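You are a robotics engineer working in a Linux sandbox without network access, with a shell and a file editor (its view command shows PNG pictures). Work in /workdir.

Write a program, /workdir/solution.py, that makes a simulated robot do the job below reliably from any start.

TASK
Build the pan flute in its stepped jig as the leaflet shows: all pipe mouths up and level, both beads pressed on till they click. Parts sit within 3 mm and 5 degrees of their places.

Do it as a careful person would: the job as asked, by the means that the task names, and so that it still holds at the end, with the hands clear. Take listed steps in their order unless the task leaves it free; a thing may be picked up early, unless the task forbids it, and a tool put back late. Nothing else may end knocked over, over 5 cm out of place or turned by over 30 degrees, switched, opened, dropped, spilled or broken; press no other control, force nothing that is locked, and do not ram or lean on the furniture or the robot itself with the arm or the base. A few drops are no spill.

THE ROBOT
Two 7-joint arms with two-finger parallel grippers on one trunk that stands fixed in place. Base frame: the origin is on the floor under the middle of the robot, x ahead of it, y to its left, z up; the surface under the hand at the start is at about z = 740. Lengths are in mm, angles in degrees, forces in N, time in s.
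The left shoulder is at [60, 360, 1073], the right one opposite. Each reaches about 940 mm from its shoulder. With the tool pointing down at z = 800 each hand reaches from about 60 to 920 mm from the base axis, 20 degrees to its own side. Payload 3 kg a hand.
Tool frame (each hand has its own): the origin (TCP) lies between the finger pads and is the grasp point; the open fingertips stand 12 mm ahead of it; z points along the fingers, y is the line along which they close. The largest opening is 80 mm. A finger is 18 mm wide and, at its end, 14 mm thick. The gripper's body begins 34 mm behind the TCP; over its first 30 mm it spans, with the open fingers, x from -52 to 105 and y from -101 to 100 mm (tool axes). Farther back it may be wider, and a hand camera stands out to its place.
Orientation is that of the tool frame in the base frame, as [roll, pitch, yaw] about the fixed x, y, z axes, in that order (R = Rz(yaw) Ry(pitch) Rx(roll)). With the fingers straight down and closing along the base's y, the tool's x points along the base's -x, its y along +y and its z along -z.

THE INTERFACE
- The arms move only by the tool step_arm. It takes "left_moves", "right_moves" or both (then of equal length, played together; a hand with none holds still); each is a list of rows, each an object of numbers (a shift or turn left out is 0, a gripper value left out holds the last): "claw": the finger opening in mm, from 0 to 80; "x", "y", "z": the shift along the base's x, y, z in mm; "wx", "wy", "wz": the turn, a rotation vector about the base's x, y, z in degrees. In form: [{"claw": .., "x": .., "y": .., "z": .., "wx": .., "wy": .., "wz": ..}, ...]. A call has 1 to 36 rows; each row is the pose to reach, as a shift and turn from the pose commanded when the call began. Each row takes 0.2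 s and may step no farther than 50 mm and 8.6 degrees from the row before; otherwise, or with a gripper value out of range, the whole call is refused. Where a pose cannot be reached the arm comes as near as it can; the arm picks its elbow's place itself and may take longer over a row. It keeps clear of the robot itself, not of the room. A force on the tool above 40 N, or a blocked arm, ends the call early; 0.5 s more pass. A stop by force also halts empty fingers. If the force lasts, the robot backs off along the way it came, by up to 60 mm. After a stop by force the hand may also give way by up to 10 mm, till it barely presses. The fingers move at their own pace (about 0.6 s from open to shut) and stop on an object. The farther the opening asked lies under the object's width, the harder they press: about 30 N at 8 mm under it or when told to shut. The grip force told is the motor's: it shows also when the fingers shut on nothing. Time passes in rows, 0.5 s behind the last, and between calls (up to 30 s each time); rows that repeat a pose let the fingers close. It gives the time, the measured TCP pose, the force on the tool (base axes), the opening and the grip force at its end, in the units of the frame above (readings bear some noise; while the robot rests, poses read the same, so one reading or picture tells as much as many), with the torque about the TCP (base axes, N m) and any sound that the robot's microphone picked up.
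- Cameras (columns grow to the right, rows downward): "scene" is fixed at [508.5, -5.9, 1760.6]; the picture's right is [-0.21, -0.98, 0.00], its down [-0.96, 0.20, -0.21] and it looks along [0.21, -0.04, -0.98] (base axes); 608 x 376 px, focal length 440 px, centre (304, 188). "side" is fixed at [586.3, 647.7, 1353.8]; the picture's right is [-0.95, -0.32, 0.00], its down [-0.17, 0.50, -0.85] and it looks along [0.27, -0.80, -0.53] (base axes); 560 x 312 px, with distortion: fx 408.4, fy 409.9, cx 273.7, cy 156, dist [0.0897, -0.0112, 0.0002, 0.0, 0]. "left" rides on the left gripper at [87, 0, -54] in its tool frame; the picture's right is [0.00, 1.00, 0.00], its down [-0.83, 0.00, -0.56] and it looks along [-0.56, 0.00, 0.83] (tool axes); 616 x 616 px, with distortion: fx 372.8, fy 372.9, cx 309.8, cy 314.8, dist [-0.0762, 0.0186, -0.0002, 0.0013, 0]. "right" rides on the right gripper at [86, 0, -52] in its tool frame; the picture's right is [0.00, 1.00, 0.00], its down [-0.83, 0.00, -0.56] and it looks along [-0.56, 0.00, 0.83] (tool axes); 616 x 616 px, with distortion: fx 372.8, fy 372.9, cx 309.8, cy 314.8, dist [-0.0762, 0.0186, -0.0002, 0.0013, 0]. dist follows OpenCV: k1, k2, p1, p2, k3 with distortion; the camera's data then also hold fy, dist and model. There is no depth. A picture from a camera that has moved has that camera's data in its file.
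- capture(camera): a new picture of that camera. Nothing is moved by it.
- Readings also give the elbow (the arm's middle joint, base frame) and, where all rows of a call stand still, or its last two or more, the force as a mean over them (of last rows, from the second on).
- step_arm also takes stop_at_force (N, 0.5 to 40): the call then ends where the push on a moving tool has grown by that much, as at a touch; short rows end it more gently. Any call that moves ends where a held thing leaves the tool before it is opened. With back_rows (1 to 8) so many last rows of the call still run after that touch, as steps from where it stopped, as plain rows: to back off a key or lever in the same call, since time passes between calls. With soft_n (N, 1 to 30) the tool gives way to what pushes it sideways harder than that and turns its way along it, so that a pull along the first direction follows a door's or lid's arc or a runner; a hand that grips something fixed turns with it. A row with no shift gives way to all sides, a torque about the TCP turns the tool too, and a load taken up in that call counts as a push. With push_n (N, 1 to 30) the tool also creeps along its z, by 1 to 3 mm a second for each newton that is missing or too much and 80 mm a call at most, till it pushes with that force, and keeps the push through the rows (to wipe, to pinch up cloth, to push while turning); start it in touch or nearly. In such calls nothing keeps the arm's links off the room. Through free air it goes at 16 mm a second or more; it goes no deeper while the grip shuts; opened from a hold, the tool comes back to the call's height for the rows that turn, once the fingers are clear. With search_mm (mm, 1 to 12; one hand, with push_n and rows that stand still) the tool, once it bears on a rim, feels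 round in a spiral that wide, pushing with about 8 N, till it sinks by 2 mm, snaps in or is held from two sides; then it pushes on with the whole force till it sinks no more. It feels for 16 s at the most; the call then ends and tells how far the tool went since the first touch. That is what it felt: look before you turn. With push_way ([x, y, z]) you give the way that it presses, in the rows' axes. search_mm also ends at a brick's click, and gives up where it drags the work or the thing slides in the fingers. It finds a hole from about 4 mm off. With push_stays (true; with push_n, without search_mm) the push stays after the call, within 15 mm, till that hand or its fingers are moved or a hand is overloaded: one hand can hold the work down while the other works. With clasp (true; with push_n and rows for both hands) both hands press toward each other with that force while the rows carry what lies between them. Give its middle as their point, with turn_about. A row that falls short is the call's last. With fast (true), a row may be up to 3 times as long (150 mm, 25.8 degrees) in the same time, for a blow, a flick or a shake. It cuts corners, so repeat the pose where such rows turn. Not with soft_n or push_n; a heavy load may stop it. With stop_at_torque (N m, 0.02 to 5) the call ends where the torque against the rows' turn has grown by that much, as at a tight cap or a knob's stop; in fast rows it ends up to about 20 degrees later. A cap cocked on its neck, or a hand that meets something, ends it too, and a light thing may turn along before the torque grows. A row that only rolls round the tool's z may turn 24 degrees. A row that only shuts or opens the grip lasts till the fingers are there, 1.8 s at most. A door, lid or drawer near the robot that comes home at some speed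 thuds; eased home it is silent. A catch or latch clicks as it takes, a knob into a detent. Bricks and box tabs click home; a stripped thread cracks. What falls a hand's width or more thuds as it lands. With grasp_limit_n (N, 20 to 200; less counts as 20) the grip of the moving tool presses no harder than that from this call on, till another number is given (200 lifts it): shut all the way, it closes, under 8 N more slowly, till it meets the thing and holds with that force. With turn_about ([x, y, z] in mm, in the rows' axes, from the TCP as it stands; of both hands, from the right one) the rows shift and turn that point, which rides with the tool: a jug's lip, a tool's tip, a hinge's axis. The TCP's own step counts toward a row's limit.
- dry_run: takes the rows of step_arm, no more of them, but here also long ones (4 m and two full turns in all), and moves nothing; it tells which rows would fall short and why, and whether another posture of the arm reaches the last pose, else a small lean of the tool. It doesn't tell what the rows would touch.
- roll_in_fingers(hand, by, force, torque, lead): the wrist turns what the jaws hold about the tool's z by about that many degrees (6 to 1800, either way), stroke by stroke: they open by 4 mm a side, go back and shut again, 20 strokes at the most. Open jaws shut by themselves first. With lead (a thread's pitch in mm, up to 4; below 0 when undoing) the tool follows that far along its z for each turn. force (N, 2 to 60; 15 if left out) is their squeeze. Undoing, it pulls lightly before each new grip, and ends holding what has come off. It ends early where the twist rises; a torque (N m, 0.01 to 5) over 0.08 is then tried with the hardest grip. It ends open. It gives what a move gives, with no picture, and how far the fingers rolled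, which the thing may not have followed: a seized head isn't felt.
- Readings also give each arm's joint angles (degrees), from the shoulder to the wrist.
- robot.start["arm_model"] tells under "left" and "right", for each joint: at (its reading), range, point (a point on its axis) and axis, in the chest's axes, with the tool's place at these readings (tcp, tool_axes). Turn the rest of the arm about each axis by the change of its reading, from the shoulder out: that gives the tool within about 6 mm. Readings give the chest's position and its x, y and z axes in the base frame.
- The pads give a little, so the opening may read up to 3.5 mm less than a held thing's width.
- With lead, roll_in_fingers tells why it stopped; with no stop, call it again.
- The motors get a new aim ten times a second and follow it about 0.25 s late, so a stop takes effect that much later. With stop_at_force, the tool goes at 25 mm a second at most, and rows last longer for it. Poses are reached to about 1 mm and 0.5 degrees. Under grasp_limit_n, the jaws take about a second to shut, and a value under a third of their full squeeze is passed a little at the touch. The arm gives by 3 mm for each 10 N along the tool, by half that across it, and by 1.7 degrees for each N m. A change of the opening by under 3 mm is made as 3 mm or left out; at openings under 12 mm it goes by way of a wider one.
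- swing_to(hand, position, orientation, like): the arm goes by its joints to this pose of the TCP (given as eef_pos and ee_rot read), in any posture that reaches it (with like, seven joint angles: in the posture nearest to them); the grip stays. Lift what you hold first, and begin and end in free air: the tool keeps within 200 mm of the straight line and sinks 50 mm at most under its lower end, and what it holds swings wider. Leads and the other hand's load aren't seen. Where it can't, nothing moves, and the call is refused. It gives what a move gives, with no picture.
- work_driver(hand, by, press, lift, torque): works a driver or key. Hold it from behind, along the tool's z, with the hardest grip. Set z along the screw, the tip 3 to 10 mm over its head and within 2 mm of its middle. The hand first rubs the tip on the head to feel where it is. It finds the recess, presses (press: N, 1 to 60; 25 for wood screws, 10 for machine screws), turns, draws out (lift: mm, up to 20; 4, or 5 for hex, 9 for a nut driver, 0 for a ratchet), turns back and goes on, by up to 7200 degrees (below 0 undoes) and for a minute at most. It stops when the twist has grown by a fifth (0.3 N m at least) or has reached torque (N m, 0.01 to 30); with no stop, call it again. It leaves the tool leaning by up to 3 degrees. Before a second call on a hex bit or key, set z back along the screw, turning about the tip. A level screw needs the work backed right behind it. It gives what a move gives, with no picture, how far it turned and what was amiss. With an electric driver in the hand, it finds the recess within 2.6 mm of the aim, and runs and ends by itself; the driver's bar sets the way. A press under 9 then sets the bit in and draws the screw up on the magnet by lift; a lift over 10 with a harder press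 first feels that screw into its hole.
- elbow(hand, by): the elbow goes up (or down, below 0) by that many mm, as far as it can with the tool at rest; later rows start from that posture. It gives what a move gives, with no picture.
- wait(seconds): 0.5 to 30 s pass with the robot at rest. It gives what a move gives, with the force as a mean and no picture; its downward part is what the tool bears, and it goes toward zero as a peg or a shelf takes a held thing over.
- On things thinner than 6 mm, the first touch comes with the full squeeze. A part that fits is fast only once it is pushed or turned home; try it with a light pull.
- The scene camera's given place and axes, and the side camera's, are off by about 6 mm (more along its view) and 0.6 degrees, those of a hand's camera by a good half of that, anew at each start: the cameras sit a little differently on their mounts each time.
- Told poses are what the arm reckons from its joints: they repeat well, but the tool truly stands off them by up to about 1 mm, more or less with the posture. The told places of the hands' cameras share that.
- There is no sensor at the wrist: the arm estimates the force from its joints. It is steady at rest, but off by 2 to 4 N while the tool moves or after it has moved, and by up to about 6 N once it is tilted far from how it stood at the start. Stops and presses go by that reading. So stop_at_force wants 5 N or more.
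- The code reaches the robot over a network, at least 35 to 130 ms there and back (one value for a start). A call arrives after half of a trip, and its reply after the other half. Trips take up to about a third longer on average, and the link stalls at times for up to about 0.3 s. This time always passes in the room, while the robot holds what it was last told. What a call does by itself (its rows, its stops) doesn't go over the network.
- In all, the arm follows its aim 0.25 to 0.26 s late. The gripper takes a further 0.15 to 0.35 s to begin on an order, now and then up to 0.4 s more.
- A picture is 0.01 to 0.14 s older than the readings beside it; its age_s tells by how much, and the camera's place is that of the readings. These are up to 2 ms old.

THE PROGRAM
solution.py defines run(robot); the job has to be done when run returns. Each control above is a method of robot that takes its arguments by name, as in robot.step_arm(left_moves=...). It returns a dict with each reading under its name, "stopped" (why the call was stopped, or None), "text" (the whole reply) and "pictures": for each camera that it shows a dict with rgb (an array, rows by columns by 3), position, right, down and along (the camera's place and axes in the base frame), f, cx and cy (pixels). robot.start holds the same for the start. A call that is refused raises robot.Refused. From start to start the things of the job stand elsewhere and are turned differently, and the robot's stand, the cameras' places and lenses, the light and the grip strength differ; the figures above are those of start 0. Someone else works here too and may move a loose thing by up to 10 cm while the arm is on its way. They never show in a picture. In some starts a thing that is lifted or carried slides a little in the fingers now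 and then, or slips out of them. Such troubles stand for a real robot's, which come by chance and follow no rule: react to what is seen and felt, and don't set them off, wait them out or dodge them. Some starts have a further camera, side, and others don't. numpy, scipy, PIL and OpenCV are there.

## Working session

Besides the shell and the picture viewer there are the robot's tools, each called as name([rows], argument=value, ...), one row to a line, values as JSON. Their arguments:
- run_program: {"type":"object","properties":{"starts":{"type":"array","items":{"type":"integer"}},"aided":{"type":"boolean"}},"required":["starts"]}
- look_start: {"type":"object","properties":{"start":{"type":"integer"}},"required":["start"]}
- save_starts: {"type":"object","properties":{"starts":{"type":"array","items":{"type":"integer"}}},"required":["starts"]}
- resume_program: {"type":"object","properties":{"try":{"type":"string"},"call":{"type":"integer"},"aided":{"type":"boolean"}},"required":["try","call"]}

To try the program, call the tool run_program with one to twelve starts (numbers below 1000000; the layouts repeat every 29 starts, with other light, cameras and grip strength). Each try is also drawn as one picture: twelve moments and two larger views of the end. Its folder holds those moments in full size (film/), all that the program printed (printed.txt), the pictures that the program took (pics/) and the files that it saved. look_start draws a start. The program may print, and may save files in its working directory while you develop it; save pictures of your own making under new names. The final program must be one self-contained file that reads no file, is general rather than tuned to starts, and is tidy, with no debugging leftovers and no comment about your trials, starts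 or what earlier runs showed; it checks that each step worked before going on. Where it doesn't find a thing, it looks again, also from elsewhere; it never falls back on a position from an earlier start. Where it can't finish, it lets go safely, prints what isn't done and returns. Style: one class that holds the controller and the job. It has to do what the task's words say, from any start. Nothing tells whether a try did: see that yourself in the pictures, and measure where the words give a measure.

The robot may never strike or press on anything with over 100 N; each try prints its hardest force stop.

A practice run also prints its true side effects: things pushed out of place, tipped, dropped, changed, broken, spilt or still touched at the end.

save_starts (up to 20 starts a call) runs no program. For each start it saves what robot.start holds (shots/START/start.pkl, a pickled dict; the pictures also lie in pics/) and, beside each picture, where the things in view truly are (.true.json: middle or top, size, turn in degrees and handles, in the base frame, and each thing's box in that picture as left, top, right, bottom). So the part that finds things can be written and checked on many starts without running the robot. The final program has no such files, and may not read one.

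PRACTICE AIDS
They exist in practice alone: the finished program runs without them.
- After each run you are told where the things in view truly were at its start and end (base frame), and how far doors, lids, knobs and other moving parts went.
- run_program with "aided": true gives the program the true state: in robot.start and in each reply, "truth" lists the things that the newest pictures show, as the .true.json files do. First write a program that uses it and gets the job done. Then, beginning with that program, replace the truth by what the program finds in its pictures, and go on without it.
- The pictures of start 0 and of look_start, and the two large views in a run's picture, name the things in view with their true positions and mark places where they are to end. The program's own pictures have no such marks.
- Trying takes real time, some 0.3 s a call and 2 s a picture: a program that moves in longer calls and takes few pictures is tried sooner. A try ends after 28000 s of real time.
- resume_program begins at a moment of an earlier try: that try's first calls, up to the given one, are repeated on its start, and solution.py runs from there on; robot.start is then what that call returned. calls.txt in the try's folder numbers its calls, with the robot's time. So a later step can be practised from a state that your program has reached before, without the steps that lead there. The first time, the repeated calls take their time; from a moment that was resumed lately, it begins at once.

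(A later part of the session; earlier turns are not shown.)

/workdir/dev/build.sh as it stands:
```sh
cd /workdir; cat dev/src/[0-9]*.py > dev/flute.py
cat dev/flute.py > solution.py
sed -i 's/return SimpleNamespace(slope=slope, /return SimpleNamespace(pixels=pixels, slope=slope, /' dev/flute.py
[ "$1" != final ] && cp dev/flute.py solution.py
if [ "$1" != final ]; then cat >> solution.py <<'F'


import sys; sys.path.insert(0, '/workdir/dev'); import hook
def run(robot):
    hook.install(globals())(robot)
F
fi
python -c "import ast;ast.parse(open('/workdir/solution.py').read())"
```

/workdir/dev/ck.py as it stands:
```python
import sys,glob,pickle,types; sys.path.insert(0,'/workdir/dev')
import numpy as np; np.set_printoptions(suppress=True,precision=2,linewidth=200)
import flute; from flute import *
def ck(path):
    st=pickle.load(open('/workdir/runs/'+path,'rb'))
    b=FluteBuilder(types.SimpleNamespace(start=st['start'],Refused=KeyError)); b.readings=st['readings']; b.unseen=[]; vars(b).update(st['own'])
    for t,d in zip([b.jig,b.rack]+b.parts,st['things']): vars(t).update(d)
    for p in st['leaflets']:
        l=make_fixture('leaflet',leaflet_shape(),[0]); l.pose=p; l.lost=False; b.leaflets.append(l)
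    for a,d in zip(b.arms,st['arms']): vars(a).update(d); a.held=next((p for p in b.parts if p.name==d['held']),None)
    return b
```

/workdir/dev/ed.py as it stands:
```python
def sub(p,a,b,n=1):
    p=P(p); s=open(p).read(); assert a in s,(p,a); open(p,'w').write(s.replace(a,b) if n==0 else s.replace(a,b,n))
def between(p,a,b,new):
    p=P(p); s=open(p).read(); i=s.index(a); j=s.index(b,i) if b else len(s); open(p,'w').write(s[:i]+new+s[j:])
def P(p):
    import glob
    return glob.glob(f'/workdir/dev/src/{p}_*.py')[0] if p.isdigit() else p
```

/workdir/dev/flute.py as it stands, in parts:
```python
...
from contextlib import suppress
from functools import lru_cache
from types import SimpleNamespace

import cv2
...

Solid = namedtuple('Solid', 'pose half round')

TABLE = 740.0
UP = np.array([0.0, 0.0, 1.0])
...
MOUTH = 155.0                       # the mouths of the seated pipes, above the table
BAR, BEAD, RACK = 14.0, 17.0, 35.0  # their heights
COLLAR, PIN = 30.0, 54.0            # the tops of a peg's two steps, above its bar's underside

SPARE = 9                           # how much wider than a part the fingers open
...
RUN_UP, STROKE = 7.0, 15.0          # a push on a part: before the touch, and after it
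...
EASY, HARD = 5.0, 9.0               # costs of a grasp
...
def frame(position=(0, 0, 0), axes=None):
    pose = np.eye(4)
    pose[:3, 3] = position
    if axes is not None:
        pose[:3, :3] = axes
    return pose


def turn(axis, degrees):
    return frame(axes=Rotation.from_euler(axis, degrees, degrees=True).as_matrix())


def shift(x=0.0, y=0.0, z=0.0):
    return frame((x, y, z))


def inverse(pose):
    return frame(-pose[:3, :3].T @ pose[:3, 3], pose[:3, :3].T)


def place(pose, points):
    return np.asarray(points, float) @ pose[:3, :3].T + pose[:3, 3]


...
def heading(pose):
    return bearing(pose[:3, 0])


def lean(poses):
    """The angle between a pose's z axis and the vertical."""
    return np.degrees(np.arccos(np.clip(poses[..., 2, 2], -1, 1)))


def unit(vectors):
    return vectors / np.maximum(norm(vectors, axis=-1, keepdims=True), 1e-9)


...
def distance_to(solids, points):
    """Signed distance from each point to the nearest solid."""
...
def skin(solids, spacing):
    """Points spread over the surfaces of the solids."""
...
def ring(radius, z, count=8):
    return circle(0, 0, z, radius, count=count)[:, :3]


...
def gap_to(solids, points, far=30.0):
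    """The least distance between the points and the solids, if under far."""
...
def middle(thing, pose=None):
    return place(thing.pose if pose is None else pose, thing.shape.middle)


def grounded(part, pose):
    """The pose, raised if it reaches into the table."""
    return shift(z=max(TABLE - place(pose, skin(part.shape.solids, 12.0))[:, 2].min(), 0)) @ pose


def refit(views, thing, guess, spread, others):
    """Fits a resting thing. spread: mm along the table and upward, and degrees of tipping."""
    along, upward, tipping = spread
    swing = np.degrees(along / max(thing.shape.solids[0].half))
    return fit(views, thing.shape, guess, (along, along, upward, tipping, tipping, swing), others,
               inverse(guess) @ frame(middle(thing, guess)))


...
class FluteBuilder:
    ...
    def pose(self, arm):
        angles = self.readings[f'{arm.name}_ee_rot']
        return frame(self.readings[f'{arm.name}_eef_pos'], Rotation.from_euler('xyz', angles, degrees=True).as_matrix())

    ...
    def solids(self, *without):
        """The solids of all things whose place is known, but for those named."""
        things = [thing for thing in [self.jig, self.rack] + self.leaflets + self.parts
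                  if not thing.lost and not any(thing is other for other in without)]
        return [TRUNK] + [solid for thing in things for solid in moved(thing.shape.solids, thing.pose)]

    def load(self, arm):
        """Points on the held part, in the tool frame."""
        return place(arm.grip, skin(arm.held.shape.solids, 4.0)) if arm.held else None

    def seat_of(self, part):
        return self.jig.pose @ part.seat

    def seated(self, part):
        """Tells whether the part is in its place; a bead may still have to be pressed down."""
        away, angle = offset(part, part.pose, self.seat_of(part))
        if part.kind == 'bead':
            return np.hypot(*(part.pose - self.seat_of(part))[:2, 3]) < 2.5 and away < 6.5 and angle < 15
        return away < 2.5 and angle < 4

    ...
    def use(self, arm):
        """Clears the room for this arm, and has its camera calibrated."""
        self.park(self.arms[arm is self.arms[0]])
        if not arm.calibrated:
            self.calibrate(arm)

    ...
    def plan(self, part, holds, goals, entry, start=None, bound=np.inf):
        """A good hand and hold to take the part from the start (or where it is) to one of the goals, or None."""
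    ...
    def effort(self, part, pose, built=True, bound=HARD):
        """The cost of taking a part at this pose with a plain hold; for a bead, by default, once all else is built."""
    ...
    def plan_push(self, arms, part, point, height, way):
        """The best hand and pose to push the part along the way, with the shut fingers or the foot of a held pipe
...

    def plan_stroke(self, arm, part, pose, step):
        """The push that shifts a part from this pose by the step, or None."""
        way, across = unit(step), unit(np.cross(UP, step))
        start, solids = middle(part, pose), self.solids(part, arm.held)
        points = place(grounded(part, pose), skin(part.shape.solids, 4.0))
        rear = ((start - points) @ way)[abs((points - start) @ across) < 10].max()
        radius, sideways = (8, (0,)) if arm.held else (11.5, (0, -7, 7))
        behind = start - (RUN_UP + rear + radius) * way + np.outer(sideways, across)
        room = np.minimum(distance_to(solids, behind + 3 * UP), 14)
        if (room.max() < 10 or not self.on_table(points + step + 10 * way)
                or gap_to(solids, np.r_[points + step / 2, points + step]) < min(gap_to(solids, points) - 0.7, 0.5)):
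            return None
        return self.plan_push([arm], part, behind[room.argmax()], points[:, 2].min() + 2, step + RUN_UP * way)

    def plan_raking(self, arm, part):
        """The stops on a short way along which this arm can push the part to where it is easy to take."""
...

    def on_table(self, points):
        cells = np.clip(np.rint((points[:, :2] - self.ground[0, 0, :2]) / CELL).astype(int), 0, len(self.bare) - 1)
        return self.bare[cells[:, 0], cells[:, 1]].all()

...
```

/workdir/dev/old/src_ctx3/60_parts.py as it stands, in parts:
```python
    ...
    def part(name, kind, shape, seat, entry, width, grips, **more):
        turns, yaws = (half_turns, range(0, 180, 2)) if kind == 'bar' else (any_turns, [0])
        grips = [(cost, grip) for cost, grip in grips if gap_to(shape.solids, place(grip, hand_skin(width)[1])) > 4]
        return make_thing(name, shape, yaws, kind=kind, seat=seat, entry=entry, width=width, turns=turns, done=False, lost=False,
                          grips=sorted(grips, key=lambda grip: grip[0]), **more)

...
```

View /workdir/v/m.png

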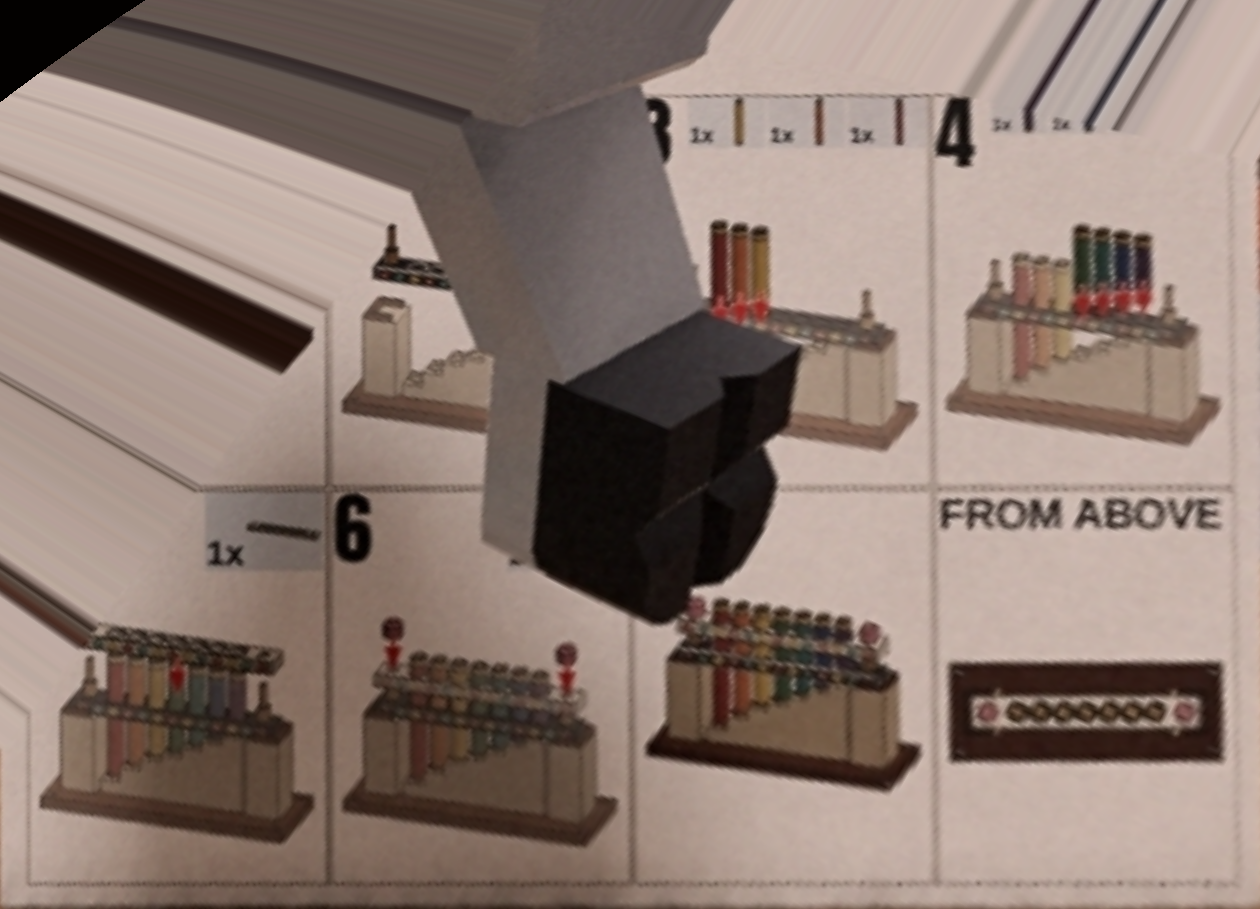

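```bash
cd /workdir && cat > dev/t_fall.py <<'E'
"""Random resting poses of a fallen pipe near the way from rack to jig; which recoveries exist."""
from ck import *
import time,re,os
def checkpoints():
    out=[]
    for r in sorted(glob.glob('/workdir/runs/02[679]_*')):
        seen=set()
        for m in re.finditer(r'CHECKPOINT (\d+) advance (\w+ pipe)',open(r+'/log.txt').read()):
            if m.group(2) not in seen:
                seen.add(m.group(2)); out.append((f'{os.path.basename(r)}/ck_{int(m.group(1)):03d}.pkl',m.group(2)))
    return out
def fall(b,p,rng):
    """drops the pipe straight down with a random heading, lets it tip till both sides rest, and rolls it a bit"""
    S=b.solids(p); L=2*p.shape.middle[2]; s=np.linspace(-L/2+2,L/2-2,25)
    for _ in range(500):
        f=rng.uniform(.1,1); c=f*b.seat_of(p)[:2,3]+(1-f)*p.pose[:2,3]+rng.normal(0,45,2); yaw=rng.uniform(0,360)
        best=None
        for el in np.arange(-45,46,1.5):
            ax=(turn('z',yaw)@turn('y',90-el))[:3,2]; zs=np.arange(748,830,1.0)
            pts=np.r_[c,0]+s[None,:,None]*ax+zs[:,None,None]*UP
            ok=(distance_to(S,pts).min(1)>8)&(pts[...,2].min(1)>=747.9)
            bad=np.flatnonzero(~ok); k=bad[-1]+1 if len(bad) else 0
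            if k<len(zs) and (best is None or zs[k]<best[0]-1e-6 or zs[k]==best[0] and abs(el)<abs(best[1])): best=(zs[k],el)
        if best is None or abs(best[1])>40 or best[0]>785: continue
        z,el=best; pose=shift(*c,z)@turn('z',yaw)@turn('y',90-el)@frame(-p.shape.middle)
        ax=pose[:3,2]; pts=np.r_[c,z]+s[:,None]*ax
        if distance_to(b.solids(p,b.rack,b.jig),pts).min()<8.5: continue
        if el==0 and z<749 and rng.random()<.6:
            way=np.cross(UP,ax)*rng.choice([-1,1])
            for d in range(int(rng.uniform(0,90))):
                if distance_to(S,pts+way).min()<8.2: break
                pts=pts+way; pose=frame(way)@pose
        if b.on_table(pts): return pose
if __name__=='__main__':
    seed=int(sys.argv[1]); rng=np.random.default_rng(seed); C=checkpoints(); out=[]
    for n in range(int(sys.argv[2])):
        path,name=C[rng.integers(len(C))]; b=ck(path); p=next(q for q in b.parts if q.name==name)
        if p.lost or p.done or any(a.held for a in b.arms) or b.seated(p): continue
        p.pose=fall(b,p,rng); t=time.time()
        take=lambda:b.plan(p,p.holds,grounded(p,p.pose),0)
        q=take(); res='take' if q else 'rake' if any(b.plan_raking(a,p) for a in b.arms) else 'STUCK'
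        if not q:
            later=[x for x in b.parts[1:8] if not x.done and x is not p]
            for x in later: x.lost=True
            res+=' cleared' if take() else ' clearedrake' if any(b.plan_raking(a,p) for a in b.arms) else ' never'
        out.append((path,name,p.pose,res)); loc=place(inverse(b.jig.pose),middle(p))
        print(path,name,loc.round(),'lean',round(lean(p.pose)),res,q and round(q.cost,1),round(time.time()-t),flush=True)
        pickle.dump(out,open(f'/workdir/dev/fall{seed}.pkl','wb'))
E
export OMP_NUM_THREADS=1 OPENBLAS_NUM_THREADS=1; (timeout 560 python dev/t_fall.py 1 150 > v/f1.txt 2>&1 &) ; timeout 560 python dev/t_fall.py 2 150 > v/f2.txt 2>&1; sleep 3; cat v/f1.txt v/f2.txt | grep -v " take " ; cat v/f1.txt v/f2.txt | wc -l
```

```text
027_start423/ck_032.pkl red pipe [-151.  -14.   36.] lean 111 STUCK cleared None 4
029_start434/ck_067.pkl yellow pipe [ 6. 44. 21.] lean 90 STUCK never None 4
029_start447/ck_226.pkl blue pipe [ 30. -72.  12.] lean 94 STUCK never None 4
026_start414/ck_137.pkl blue pipe [  7. -41.  20.] lean 90 STUCK never None 5
026_start408/ck_127.pkl teal pipe [14. 58. 18.] lean 82 STUCK never None 4
027_start422/ck_047.pkl red pipe [-158.  103.    9.] lean 90 STUCK never None 3
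027_start429/ck_049.pkl orange pipe [-20.  50.  19.] lean 86 STUCK never None 4
026_start415/ck_058.pkl red pipe [-135.   -5.   44.] lean 114 STUCK cleared None 4
026_start411/ck_126.pkl green pipe [-136.  -24.   16.] lean 96 STUCK never None 4
029_start430/ck_031.pkl red pipe [-100.  -34.   33.] lean 80 STUCK cleared None 5
026_start416/ck_049.pkl orange pipe [-29. -61.   9.] lean 90 STUCK clearedrake None 4
026_start413/ck_139.pkl purple pipe [-70.  50.  18.] lean 90 rake clearedrake None 9
026_start412/ck_060.pkl orange pipe [-110.  -98.   10.] lean 90 STUCK cleared None 3
026_start413/ck_067.pkl yellow pipe [-124.  -71.   16.] lean 99 STUCK cleared None 3
027_start428/ck_204.pkl blue pipe [-55. -34.  21.] lean 90 rake clearedrake None 10
029_start476/ck_047.pkl red pipe [-100.   46.   33.] lean 78 STUCK cleared None 4
029_start431/ck_220.pkl blue pipe [-80. -48.  20.] lean 93 STUCK never None 5
026_start407/ck_133.pkl blue pipe [-19. -38.  20.] lean 90 STUCK never None 6
029_start434/ck_085.pkl green pipe [10. 74. 15.] lean 82 STUCK never None 4
029_start438/ck_225.pkl blue pipe [ -12. -107.    9.] lean 90 rake clearedrake None 5
026_start408/ck_127.pkl teal pipe [-0. 78. 13.] lean 86 STUCK never None 4
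027_start419/ck_104.pkl teal pipe [29. 34. 26.] lean 98 STUCK never None 4
026_start409/ck_031.pkl red pipe [-69.  85.  27.] lean 105 STUCK never None 3
029_start447/ck_031.pkl red pipe [-151.    7.    8.] lean 90 STUCK never None 3
027_start425/ck_212.pkl teal pipe [-42.  43.  35.] lean 128 STUCK never None 3
029_start432/ck_042.pkl red pipe [-140.   45.   15.] lean 84 STUCK never None 4
027_start422/ck_117.pkl green pipe [ -7. -50.  19.] lean 102 STUCK never None 4
026_start411/ck_090.pkl orange pipe [-63. -58.  16.] lean 96 STUCK never None 4
029_start454/ck_141.pkl orange pipe [-84. -92.   9.] lean 90 STUCK cleared None 3
027_start418/ck_163.pkl yellow pipe [-183.   39.   45.] lean 90 STUCK cleared None 4
029_start434/ck_121.pkl blue pipe [-21. -59.   9.] lean 90 STUCK never None 4
029_start467/ck_031.pkl red pipe [-114.   88.   25.] lean 105 STUCK cleared None 3
026_start411/ck_162.pkl blue pipe [-115.   29.   21.] lean 90 STUCK never None 5
029_start438/ck_031.pkl red pipe [-102.   60.   25.] lean 104 STUCK never None 3
026_start411/ck_126.pkl green pipe [-86. -80.   9.] lean 90 STUCK never None 3
026_start417/ck_031.pkl red pipe [-171.   47.   44.] lean 68 STUCK cleared None 3
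029_start454/ck_214.pkl blue pipe [-38. -55.  17.] lean 81 STUCK never None 4
026_start416/ck_049.pkl orange pipe [-32. -53.  17.] lean 98 STUCK never None 3
027_start428/ck_121.pkl orange pipe [-68. -63.   9.] lean 90 STUCK never None 3
026_start413/ck_121.pkl blue pipe [  0. -45.  21.] lean 90 STUCK never None 5
026_start410/ck_136.pkl blue pipe [ -68. -124.    9.] lean 90 STUCK never None 7
026_start415/ck_058.pkl red pipe [-113.  119.    8.] lean 90 STUCK never None 3
029_start431/ck_134.pkl yellow pipe [-117. -103.    9.] lean 90 rake cleared None 3
027_start421/ck_067.pkl yellow pipe [-148.  -38.   37.] lean 119 STUCK cleared None 5
026_start414/ck_082.pkl yellow pipe [ 6. 76. 15.] lean 98 STUCK never None 3
029_start476/ck_179.pkl yellow pipe [-148.  -26.   40.] lean 112 STUCK cleared None 4
029_start454/ck_032.pkl red pipe [-88.  39.  29.] lean 75 STUCK never None 3
027_start427/ck_151.pkl purple pipe [-143.   -8.    8.] lean 90 STUCK never None 4
026_start409/ck_248.pkl blue pipe [-76. -50.  19.] lean 78 STUCK never None 4
029_start476/ck_047.pkl red pipe [-155.   15.   43.] lean 101 STUCK cleared None 5
026_start410/ck_154.pkl purple pipe [-132.  -11.   16.] lean 99 STUCK never None 5
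026_start409/ck_212.pkl green pipe [25. 90. 12.] lean 93 STUCK never None 3
029_start467/ck_214.pkl teal pipe [-120.  -74.   27.] lean 114 STUCK cleared None 5
027_start419/ck_086.pkl green pipe [-63.  43.  22.] lean 101 STUCK never None 3
029_start434/ck_067.pkl yellow pipe [-17.  46.  20.] lean 92 STUCK never None 3
027_start422/ck_171.pkl purple pipe [51. 54.  8.] lean 90 STUCK never None 4
026_start410/ck_082.pkl yellow pipe [-135.  -44.   14.] lean 86 STUCK never None 4
026_start414/ck_082.pkl yellow pipe [-134.  102.   15.] lean 98 STUCK never None 3
026_start409/ck_212.pkl green pipe [12. 56.  9.] lean 90 STUCK never None 3
027_start429/ck_121.pkl blue pipe [-75. -56.  15.] lean 98 STUCK never None 4
026_start409/ck_031.pkl red pipe [-109.   71.    8.] lean 90 STUCK never None 3
026_start417/ck_060.pkl orange pipe [-49. -68.  15.] lean 84 STUCK cleared None 4
026_start417/ck_031.pkl red pipe [-158.   53.   40.] lean 111 STUCK cleared None 3
027_start426/ck_072.pkl orange pipe [-149.  -84.   29.] lean 110 STUCK cleared None 4
026_start408/ck_031.pkl red pipe [-144.    6.    8.] lean 90 STUCK never None 4
027_start418/ck_237.pkl purple pipe [-12. -64.   8.] lean 90 STUCK never None 4
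029_start433/ck_168.pkl blue pipe [ 3. 74.  9.] lean 90 STUCK never None 3
026_start407/ck_097.pkl green pipe [-149.  -20.   31.] lean 117 STUCK never None 4
027_start419/ck_140.pkl purple pipe [-36. -51.  18.] lean 96 STUCK never None 5
027_start424/ck_079.pkl yellow pipe [-105.  -41.   20.] lean 90 STUCK never None 5
027_start428/ck_157.pkl green pipe [-153.  -21.   42.] lean 72 STUCK cleared None 4
027_start424/ck_117.pkl teal pipe [-15. -44.  20.] lean 90 rake clearedrake None 8
029_start430/ck_104.pkl teal pipe [-119.   55.    9.] lean 90 STUCK never None 3
026_start412/ck_132.pkl blue pipe [-23. -58.   9.] lean 90 STUCK never None 4
026_start412/ck_031.pkl red pipe [-140.  -10.   36.] lean 106 STUCK cleared None 4
027_start423/ck_122.pkl blue pipe [  23. -108.    9.] lean 90 rake clearedrake None 5
027_start429/ck_103.pkl teal pipe [-137.  -29.   33.] lean 123 STUCK never None 4
029_start467/ck_214.pkl teal pipe [  6. -35.  21.] lean 90 rake clearedrake None 7
029_start430/ck_086.pkl green pipe [ 63. -46.  21.] lean 90 rake clearedrake None 6
027_start424/ck_098.pkl green pipe [-135.  -26.   33.] lean 70 STUCK cleared None 4
029_start476/ck_160.pkl orange pipe [ -58. -113.    8.] lean 90 rake clearedrake None 5
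027_start425/ck_230.pkl blue pipe [-142.  -81.    8.] lean 90 STUCK never None 4
027_start421/ck_031.pkl red pipe [-87.  65.  17.] lean 96 STUCK never None 4
027_start419/ck_104.pkl teal pipe [-81. -67.   8.] lean 90 STUCK never None 4
029_start434/ck_121.pkl blue pipe [-74. -62.  15.] lean 99 STUCK never None 4
026_start409/ck_031.pkl red pipe [-129.   17.   28.] lean 76 STUCK cleared None 6
027_start427/ck_079.pkl yellow pipe [-130.  -83.   15.] lean 98 STUCK cleared None 3
029_start447/ck_244.pkl purple pipe [-82.  70.  15.] lean 81 STUCK never None 4
029_start438/ck_225.pkl blue pipe [-35.  39.  21.] lean 90 STUCK never None 4
027_start428/ck_139.pkl yellow pipe [-129.  125.    9.] lean 90 STUCK never None 3
026_start407/ck_115.pkl teal pipe [-3. 54. 16.] lean 81 STUCK never None 4
029_start460/ck_113.pkl green pipe [-128.  -89.   16.] lean 84 STUCK cleared None 4
027_start427/ck_133.pkl blue pipe [-65. -63.  15.] lean 101 STUCK never None 5
027_start424/ck_135.pkl blue pipe [-100. -117.    9.] lean 90 rake clearedrake None 5
029_start432/ck_133.pkl blue pipe [-21. -36.  20.] lean 90 STUCK never None 5
026_start416/ck_049.pkl orange pipe [-62. -42.  21.] lean 90 STUCK never None 7
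029_start454/ck_196.pkl teal pipe [-16.  35.  21.] lean 90 STUCK never None 4
026_start413/ck_085.pkl green pipe [-14. -75.   8.] lean 90 rake clearedrake None 5
027_start424/ck_079.pkl yellow pipe [-166.   59.   33.] lean 63 STUCK cleared None 4
026_start413/ck_067.pkl yellow pipe [-86. -50.  19.] lean 94 STUCK never None 4
026_start412/ck_151.pkl purple pipe [39. 42. 20.] lean 90 STUCK never None 4
027_start426/ck_108.pkl green pipe [  6. -92.   8.] lean 90 rake clearedrake None 5
029_start460/ck_095.pkl yellow pipe [-56. -42.  20.] lean 90 STUCK clearedrake None 6
029_start476/ck_253.pkl purple pipe [-44.  35.  20.] lean 90 STUCK never None 3
027_start419/ck_104.pkl teal pipe [-92. 150.   9.] lean 90 STUCK never None 3
027_start425/ck_032.pkl red pipe [-137.   21.   37.] lean 75 STUCK cleared None 2
026_start416/ck_121.pkl blue pipe [-47. -48.  20.] lean 87 STUCK never None 5
027_start426/ck_053.pkl red pipe [-11.  47.  20.] lean 93 STUCK never None 3
026_start406/ck_043.pkl red pipe [-182.   88.   29.] lean 106 STUCK cleared None 3
029_start476/ck_198.pkl green pipe [ 27. 124.   8.] lean 90 STUCK never None 3
027_start418/ck_144.pkl orange pipe [-16. -56.  13.] lean 93 STUCK clearedrake None 3
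029_start467/ck_178.pkl yellow pipe [-117.   42.   21.] lean 90 STUCK never None 4
027_start426/ck_108.pkl green pipe [-10.  71.  16.] lean 82 STUCK never None 4
029_start432/ck_060.pkl orange pipe [-109.  -56.   30.] lean 106 STUCK cleared None 5
026_start416/ck_049.pkl orange pipe [-115.  -42.   27.] lean 108 STUCK cleared None 4
029_start460/ck_149.pkl blue pipe [-31. -41.  21.] lean 90 STUCK never None 5
026_start412/ck_114.pkl teal pipe [-133.   79.   25.] lean 110 STUCK never None 3
026_start412/ck_114.pkl teal pipe [-73.  67.  15.] lean 96 STUCK never None 3
026_start412/ck_151.pkl purple pipe [ 28. -46.  21.] lean 69 STUCK never None 5
026_start415/ck_058.pkl red pipe [-115.   59.   29.] lean 72 STUCK never None 4
026_start415/ck_094.pkl yellow pipe [-130.    6.   18.] lean 82 STUCK cleared None 5
026_start406/ck_133.pkl blue pipe [-44. -89.   8.] lean 90 rake clearedrake None 6
027_start429/ck_067.pkl yellow pipe [ -8. -86.   8.] lean 90 rake clearedrake None 5
026_start406/ck_115.pkl teal pipe [-104.   40.   21.] lean 90 STUCK never None 4
029_start438/ck_153.pkl orange pipe [-25. -88.   9.] lean 90 rake clearedrake None 4
026_start411/ck_108.pkl yellow pipe [-53.  36.  21.] lean 90 STUCK never None 5
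300
```

```bash
cd /workdir && cat > dev/t_fall2.py <<'E'
from ck import *
import time
CASES=[c for s in (1,2) for c in pickle.load(open(f'/workdir/dev/fall{s}.pkl','rb')) if c[3].startswith('STUCK')]
def setup(c):
    b=ck(c[0]); p=next(q for q in b.parts if q.name==c[1]); p.pose=c[2]; return b,p
def borrow(b,p):
    t=b.parts[2] if p is b.parts[1] else b.parts[1]
    holds=[h for h in t.holds if h.pose[2,3]>2*t.shape.middle[2]-4]
    plan=b.plan(t,holds,b.seat_of(t),t.entry)
    if not plan: return None
    a=plan.arm; a.held=t; a.grip=inverse(plan.approach); b.readings=dict(b.readings); b.readings[a.name+'_finger_gap']=14
    return a
if __name__=='__main__':
    k,n=int(sys.argv[1]),int(sys.argv[2])
    for i,c in list(enumerate(CASES))[k::n]:
        b,p=setup(c); t=time.time(); a=borrow(b,p); J=inverse(b.jig.pose)
        r=a and b.plan_raking(a,p)
        print(i,c[0][4:12],c[1][:4],place(J,middle(p)).round(),(J@p.pose)[:3,2].round(1),c[3][6:],'->',len(r) if r else 'NO' if a else 'NOPICK',round(time.time()-t),flush=True)
E
export OMP_NUM_THREADS=1 OPENBLAS_NUM_THREADS=1; (timeout 560 python dev/t_fall2.py 0 4 > v/f1.txt 2>&1 &) ; timeout 560 python dev/t_fall2.py 1 4 > v/f2.txt 2>&1; sleep 20; cat v/f1.txt v/f2.txt | sort -n
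```

```text
0 start423 red  [-151.  -14.   36.] [ 0.3 -0.9 -0.4] cleared -> NO 0
1 start434 yell [ 6. 44. 21.] [ 1.  -0.2  0. ] never -> 9 3
4 start408 teal [14. 58. 18.] [-0.7 -0.7  0.1] never -> NO 0
5 start422 red  [-158.  103.    9.] [-0.8 -0.6 -0. ] never -> NO 0
8 start411 gree [-136.  -24.   16.] [-0.2 -1.  -0.1] never -> NO 0
9 start430 red  [-100.  -34.   33.] [-1.  -0.1  0.2] cleared -> NO 0
12 start413 yell [-124.  -71.   16.] [-0.  -1.  -0.2] cleared -> NO 0
13 start476 red  [-100.   46.   33.] [-1.  -0.1  0.2] cleared -> NO 1
16 start434 gree [10. 74. 15.] [-0.7 -0.7  0.1] never -> 12 3
17 start408 teal [-0. 78. 13.] [-0.8 -0.6  0.1] never -> 10 2
20 start447 red  [-151.    7.    8.] [0. 1. 0.] never -> NO 0
21 start425 teal [-42.  43.  35.] [ 0.7  0.4 -0.6] never -> NO 0
24 start411 oran [-63. -58.  16.] [-1.  -0.3 -0.1] never -> NO 0
25 start454 oran [-84. -92.   9.] [0.7 0.7 0. ] cleared -> 2 1
28 start467 red  [-114.   88.   25.] [ 0.6  0.7 -0.3] cleared -> NO 0
29 start411 blue [-115.   29.   21.] [-0.7 -0.7  0. ] never -> NO 0
32 start417 red  [-171.   47.   44.] [ 0.8 -0.5  0.4] cleared -> NO 0
33 start454 blue [-38. -55.  17.] [0.9 0.4 0.2] never -> NO 0
36 start413 blue [  0. -45.  21.] [-0.9  0.5 -0. ] never -> NO 0
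37 start410 blue [ -68. -124.    9.] [ 1.   0.2 -0. ] never -> 3 1
40 start414 yell [ 6. 76. 15.] [ 0.6  0.8 -0.1] never -> NO 0
41 start476 yell [-148.  -26.   40.] [ 0.8 -0.5 -0.4] cleared -> NO 1
44 start409 blue [-76. -50.  19.] [-0.9  0.4  0.2] never -> NO 0
45 start476 red  [-155.   15.   43.] [ 0.4 -0.9 -0.2] cleared -> NO 0
48 start467 teal [-120.  -74.   27.] [ 0.8 -0.4 -0.4] cleared -> NO 0
49 start419 gree [-63.  43.  22.] [-0.9  0.4 -0.2] never -> NO 0
52 start410 yell [-135.  -44.   14.] [0.1 1.  0.1] never -> NO 0
53 start414 yell [-134.  102.   15.] [ 0.3 -0.9 -0.1] never -> NO 0
56 start409 red  [-109.   71.    8.] [ 1.   0.1 -0. ] never -> NO 0
57 start417 oran [-49. -68.  15.] [0.9 0.4 0.1] cleared -> NO 0
60 start408 red  [-144.    6.    8.] [-0.1  1.  -0. ] never -> NO 0
61 start418 purp [-12. -64.   8.] [-1.  -0.2  0. ] never -> NO 0
64 start419 purp [-36. -51.  18.] [-1.  -0.2 -0.1] never -> NO 0
65 start424 yell [-105.  -41.   20.] [ 0.8 -0.6 -0. ] never -> NO 0
68 start412 blue [-23. -58.   9.] [-1.   0.1  0. ] never -> NO 0
69 start412 red  [-140.  -10.   36.] [ 0.7 -0.7 -0.3] cleared -> NO 0
72 start425 blue [-142.  -81.    8.] [-0.3  1.  -0. ] never -> NO 0
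73 start421 red  [-87.  65.  17.] [ 0.8  0.5 -0.1] never -> NO 0
76 start409 red  [-129.   17.   28.] [-0.4 -0.9  0.2] cleared -> NO 0
77 start427 yell [-130.  -83.   15.] [-0.4 -0.9 -0.1] cleared -> NO 0
80 start428 yell [-129.  125.    9.] [ 1.   0.2 -0. ] never -> NO 0
81 start407 teal [-3. 54. 16.] [-1.  -0.3  0.2] never -> NO 0
84 start432 blue [-21. -36.  20.] [ 1.  -0.3 -0. ] never -> NO 0
85 start416 oran [-62. -42.  21.] [ 1.  -0.2  0. ] never -> 4 1
88 start413 yell [-86. -50.  19.] [ 0.9 -0.4 -0.1] never -> NO 0
89 start412 purp [39. 42. 20.] [-1.   0.2  0. ] never -> NO 0
92 start419 teal [-92. 150.   9.] [ 1.  -0.1  0. ] never -> NO 0
93 start425 red  [-137.   21.   37.] [-0.9 -0.4  0.3] cleared -> NO 0
96 start406 red  [-182.   88.   29.] [ 0.5  0.8 -0.3] cleared -> NO 0
97 start476 gree [ 27. 124.   8.] [-1.   0.2 -0. ] never -> NO 0
100 start426 gree [-10.  71.  16.] [-0.5 -0.8  0.1] never -> NO 1
101 start432 oran [-109.  -56.   30.] [ 1.   0.1 -0.3] cleared -> NO 0
104 start412 teal [-133.   79.   25.] [-0.5 -0.8 -0.3] never -> 2 1
105 start412 teal [-73.  67.  15.] [ 0.9  0.4 -0.1] never -> NO 0
108 start415 yell [-130.    6.   18.] [ 0.3 -0.9  0.1] cleared -> NO 1
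109 start406 teal [-104.   40.   21.] [0.7 0.7 0. ] never -> NO 0
```

```bash
cd /workdir && cp -r dev/src dev/old/src_v1 && cat > dev/e2.py <<'E'
import sys; sys.path.insert(0,'/workdir/dev')
from ed import *
sub('00',"from functools import lru_cache\n","from functools import lru_cache\nfrom heapq import heappop, heappush\n")
sub('60','''def refit(views''','''def apart(part, pose, other):
    """How far the part's ends are apart between two poses, seen from above."""
    ends = part.shape.middle + np.array([-part.span, part.span])
    return norm((place(pose, ends) - place(other, ends))[:, :2], axis=1).max()


def moves(part, pose, length, first):
    """The ways to push a part: the point touched, its step and the pose that follows. A short part goes in any
    direction, from the first on. A long one goes lengthwise or sideways, or swings round one of its ends."""
    centre, along = middle(part, pose), pose[:3, :3] @ part.span
    if np.hypot(*along[:2]) < 20:
        steps = [place(turn('z', first + angle), (length, 0, 0)) for angle in range(0, 360, 15)]
        return [Move(centre, step, frame(step) @ pose) for step in steps]
    found, angle = [], np.degrees(length / (1.8 * np.hypot(*along[:2])))
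    for end in (along, -along):
        step, pivot = length * unit(end * (1, 1, 0)), centre - end
        side = np.cross(UP, step)
        found += [Move(pivot, step, frame(step) @ pose), Move(centre, side, frame(side) @ pose)]
        found += [Move(centre + 0.8 * end, s * side, frame(pivot) @ turn('z', s * angle) @ frame(-pivot) @ pose)
                  for s in (-1, 1)]
    return found


def refit(views''')
sub('00',"Solid = namedtuple('Solid', 'pose half round')\n","Solid = namedtuple('Solid', 'pose half round')\nMove = namedtuple('Move', 'touch step pose')\n")
between('70','    def plan_stroke(','    def on_table(','''    def plan_stroke(self, arm, part, pose, move):
        """The push that makes the part go from this pose as in the move, or None."""
        way, across = unit(move.step), unit(np.cross(UP, move.step))
        solids, surface = self.solids(part, arm.held), skin(part.shape.solids, 4.0)
        points, after = place(pose, surface), place(move.pose, surface)
        if (not self.on_table(after + 10 * way)
                or gap_to(solids, np.r_[(points + after) / 2, after], 1) < min(gap_to(solids, points, 2) - 0.7, 0.5)):
            return None
        rear = ((move.touch - points) @ way)[abs((points - move.touch) @ across) < 10].max()
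        radius, aside = (8, 4) if arm.held else (11.5, 7)
        for floor in TABLE + np.array([0, PLATE, RACK]):
            for run_up, sideways in product((RUN_UP, 3), (0, -aside, aside)) if floor < move.touch[2] + 6 else ():
                start, stroke = move.touch - (run_up + rear + radius) * way + sideways * across, move.step + run_up * way
                start[2] = floor + 3
                if gap_to(solids, (np.linspace(start, start + stroke, 4)[:, None] + ring(radius, 0)).reshape(-1, 3), 3) > 2.6:
                    return self.plan_push([arm], part, start, start[2], stroke)
        return None

    def plan_raking(self, arm, part):
        """The stops on a short way along which this arm can push the part to where it is easy to take."""
        reach = np.min([norm((self.ground - a.points[0])[..., :2], axis=-1) for a in self.arms], 0)
        handy = self.ground[self.bare & (abs(reach - 540) < 180)
                            & (distance_to(self.solids(part, arm.held), self.ground + 50 * UP) > 100)]
        best, bound, visited = [], HARD + 12 + 15 * (part.kind != 'bead'), []
        queue, count = [(0, 0, [], Move(None, None, grounded(part, part.pose)))], 0
        while queue and len(visited) < 150:
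            _, _, path, move = heappop(queue)
            toll = 1.5 * len(path)
            if (toll >= bound or any(apart(part, move.pose, pose) < 14 for pose in visited)
                    or path and not self.plan_stroke(arm, part, path[-1], move)):
                continue
            visited.append(move.pose)
            cost = toll + self.effort(part, move.pose, bound=min(bound - toll, HARD - 2))
            if cost < bound and path:
                best, bound = path[1:] + [move.pose], cost
                if part.kind != 'bead':
                    break
            for onward in moves(part, move.pose, 2 * STROKE, heading(self.jig.pose)):
                count += 1
                away = norm(handy - middle(part, onward.pose), axis=1).min() * (part.kind != 'bead')
                heappush(queue, (toll + away / 10, count, path + [move.pose], onward))
        self.pops = len(visited)
        return best

''')
sub('00',"from types import","from itertools import product\nfrom types import")
sub('00',"BAR, BEAD, RACK = 14.0, 17.0, 35.0  # their heights\n","BAR, BEAD, RACK = 14.0, 17.0, 35.0  # their heights\nPLATE = 12.0                        # the height of the jig's base\n")
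E
python dev/e2.py && sh dev/build.sh && sed -i "s/'NOPICK',/'NOPICK',getattr(b,'pops',0),/" dev/t_fall2.py
export OMP_NUM_THREADS=1 OPENBLAS_NUM_THREADS=1; (timeout 500 python dev/t_fall2.py 0 4 > v/f1.txt 2>&1 &) ; timeout 500 python dev/t_fall2.py 1 4 > v/f2.txt 2>&1; sleep 30; cat v/f1.txt v/f2.txt | sort -n
```

```text
0 start423 red  [-151.  -14.   36.] [ 0.3 -0.9 -0.4] cleared -> NO 1 0
1 start434 yell [ 6. 44. 21.] [ 1.  -0.2  0. ] never -> 5 7 1
4 start408 teal [14. 58. 18.] [-0.7 -0.7  0.1] never -> NO 150 14
5 start422 red  [-158.  103.    9.] [-0.8 -0.6 -0. ] never -> NO 1 0
8 start411 gree [-136.  -24.   16.] [-0.2 -1.  -0.1] never -> NO 1 0
9 start430 red  [-100.  -34.   33.] [-1.  -0.1  0.2] cleared -> 1 2 1
12 start413 yell [-124.  -71.   16.] [-0.  -1.  -0.2] cleared -> 2 3 0
13 start476 red  [-100.   46.   33.] [-1.  -0.1  0.2] cleared -> NO 1 1
16 start434 gree [10. 74. 15.] [-0.7 -0.7  0.1] never -> 6 7 1
17 start408 teal [-0. 78. 13.] [-0.8 -0.6  0.1] never -> NO 150 12
20 start447 red  [-151.    7.    8.] [0. 1. 0.] never -> NO 5 1
21 start425 teal [-42.  43.  35.] [ 0.7  0.4 -0.6] never -> 10 133 15
24 start411 oran [-63. -58.  16.] [-1.  -0.3 -0.1] never -> 2 3 0
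25 start454 oran [-84. -92.   9.] [0.7 0.7 0. ] cleared -> 3 4 1
28 start467 red  [-114.   88.   25.] [ 0.6  0.7 -0.3] cleared -> NO 5 1
29 start411 blue [-115.   29.   21.] [-0.7 -0.7  0. ] never -> 7 9 1
32 start417 red  [-171.   47.   44.] [ 0.8 -0.5  0.4] cleared -> NO 2 1
33 start454 blue [-38. -55.  17.] [0.9 0.4 0.2] never -> 2 3 1
36 start413 blue [  0. -45.  21.] [-0.9  0.5 -0. ] never -> 2 3 1
37 start410 blue [ -68. -124.    9.] [ 1.   0.2 -0. ] never -> 3 4 0
40 start414 yell [ 6. 76. 15.] [ 0.6  0.8 -0.1] never -> NO 150 12
41 start476 yell [-148.  -26.   40.] [ 0.8 -0.5 -0.4] cleared -> NO 1 1
44 start409 blue [-76. -50.  19.] [-0.9  0.4  0.2] never -> 2 3 1
45 start476 red  [-155.   15.   43.] [ 0.4 -0.9 -0.2] cleared -> NO 1 1
48 start467 teal [-120.  -74.   27.] [ 0.8 -0.4 -0.4] cleared -> 1 2 0
49 start419 gree [-63.  43.  22.] [-0.9  0.4 -0.2] never -> NO 1 1
52 start410 yell [-135.  -44.   14.] [0.1 1.  0.1] never -> 5 6 1
53 start414 yell [-134.  102.   15.] [ 0.3 -0.9 -0.1] never -> 9 79 7
56 start409 red  [-109.   71.    8.] [ 1.   0.1 -0. ] never -> NO 5 1
57 start417 oran [-49. -68.  15.] [0.9 0.4 0.1] cleared -> 2 3 1
60 start408 red  [-144.    6.    8.] [-0.1  1.  -0. ] never -> NO 3 0
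61 start418 purp [-12. -64.   8.] [-1.  -0.2  0. ] never -> 2 3 1
64 start419 purp [-36. -51.  18.] [-1.  -0.2 -0.1] never -> 2 3 1
65 start424 yell [-105.  -41.   20.] [ 0.8 -0.6 -0. ] never -> 1 2 1
68 start412 blue [-23. -58.   9.] [-1.   0.1  0. ] never -> 5 6 1
69 start412 red  [-140.  -10.   36.] [ 0.7 -0.7 -0.3] cleared -> NO 1 0
72 start425 blue [-142.  -81.    8.] [-0.3  1.  -0. ] never -> NO 1 0
73 start421 red  [-87.  65.  17.] [ 0.8  0.5 -0.1] never -> 4 20 2
76 start409 red  [-129.   17.   28.] [-0.4 -0.9  0.2] cleared -> NO 1 0
77 start427 yell [-130.  -83.   15.] [-0.4 -0.9 -0.1] cleared -> 3 4 1
80 start428 yell [-129.  125.    9.] [ 1.   0.2 -0. ] never -> 14 73 7
81 start407 teal [-3. 54. 16.] [-1.  -0.3  0.2] never -> NO 10 2
84 start432 blue [-21. -36.  20.] [ 1.  -0.3 -0. ] never -> 2 3 1
85 start416 oran [-62. -42.  21.] [ 1.  -0.2  0. ] never -> 3 4 1
88 start413 yell [-86. -50.  19.] [ 0.9 -0.4 -0.1] never -> 2 3 0
89 start412 purp [39. 42. 20.] [-1.   0.2  0. ] never -> NO 2 1
92 start419 teal [-92. 150.   9.] [ 1.  -0.1  0. ] never -> NO 1 1
93 start425 red  [-137.   21.   37.] [-0.9 -0.4  0.3] cleared -> NO 1 0
96 start406 red  [-182.   88.   29.] [ 0.5  0.8 -0.3] cleared -> NO 1 0
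97 start476 gree [ 27. 124.   8.] [-1.   0.2 -0. ] never -> NO 1 1
100 start426 gree [-10.  71.  16.] [-0.5 -0.8  0.1] never -> 11 115 14
101 start432 oran [-109.  -56.   30.] [ 1.   0.1 -0.3] cleared -> 2 3 0
104 start412 teal [-133.   79.   25.] [-0.5 -0.8 -0.3] never -> 2 7 1
105 start412 teal [-73.  67.  15.] [ 0.9  0.4 -0.1] never -> 8 74 6
108 start415 yell [-130.    6.   18.] [ 0.3 -0.9  0.1] cleared -> 6 7 1
109 start406 teal [-104.   40.   21.] [0.7 0.7 0. ] never -> 9 65 8
```

```bash
cd /workdir && cat > dev/t_fall3.py <<'E'
from t_fall2 import *
import matplotlib; matplotlib.use('Agg'); import matplotlib.pyplot as plt
ids=[int(a) for a in sys.argv[1:]]; n=len(ids); cols=5; fig,ax=plt.subplots((n+cols-1)//cols,cols,figsize=(17,3.3*((n+cols-1)//cols))); ax=ax.ravel()
for i,A in zip(ids,ax):
    c=CASES[i]; b,p=setup(c); a=borrow(b,p); why=[]
    pp=b.plan_push
    for m in moves(p,p.pose,30,0):
        called=[]; b.plan_push=lambda *x:(called.append(1),pp(*x))[1]
        r=b.plan_stroke(a,p,p.pose,m); S=b.solids(p,a.held); sk=skin(p.shape.solids,4.0); P0,P1=place(p.pose,sk),place(m.pose,sk)
        w='OK' if r else 'arm' if called else 'table' if not b.on_table(P1+10*unit(m.step)) else 'hit' if gap_to(S,np.r_[(P0+P1)/2,P1],1)<min(gap_to(S,P0,2)-.7,.5) else 'room'
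        A.arrow(*m.touch[:2]-m.step[:2]*.9,*m.step[:2]*.7,color=dict(OK='g',arm='r',table='m',hit='k',room='orange')[w],head_width=4)
    G=b.ground; A.scatter(*G[~b.bare][:,:2].T,s=2,c='pink')
    for s in b.solids(p,a.held)[1:]:
        pts=skin([s],3.0 if s.round else 500); h=cv2.convexHull(pts[:,:2].astype(np.float32))[:,0]; A.fill(*h.T,alpha=.25,color='gray')
    e=place(p.pose,[[0,0,0],2*p.shape.middle]); A.plot(*e[:,:2].T,lw=7,alpha=.5); [A.text(*q[:2],f'{q[2]-740:.0f}') for q in e]
    m=middle(p); A.set_xlim(m[0]-130,m[0]+130); A.set_ylim(m[1]-130,m[1]+130); A.set_aspect('equal'); A.set_title(f'{i} {p.name} {a.name} tilt {180-lean(inverse(a.grip)):.0f}')
plt.tight_layout(); plt.savefig('/workdir/v/m.png',dpi=80)
E
python dev/t_fall3.py 0 4 5 8 13 17 20 28 32 41 45 49 56 60 69 72 81 89 92 97
```

```text
Traceback (most recent call last):
  File "/workdir/dev/t_fall3.py", line 2, in <module>
    import matplotlib; matplotlib.use('Agg'); import matplotlib.pyplot as plt
    ^^^^^^^^^^^^^^^^^
ModuleNotFoundError: No module named 'matplotlib'
```

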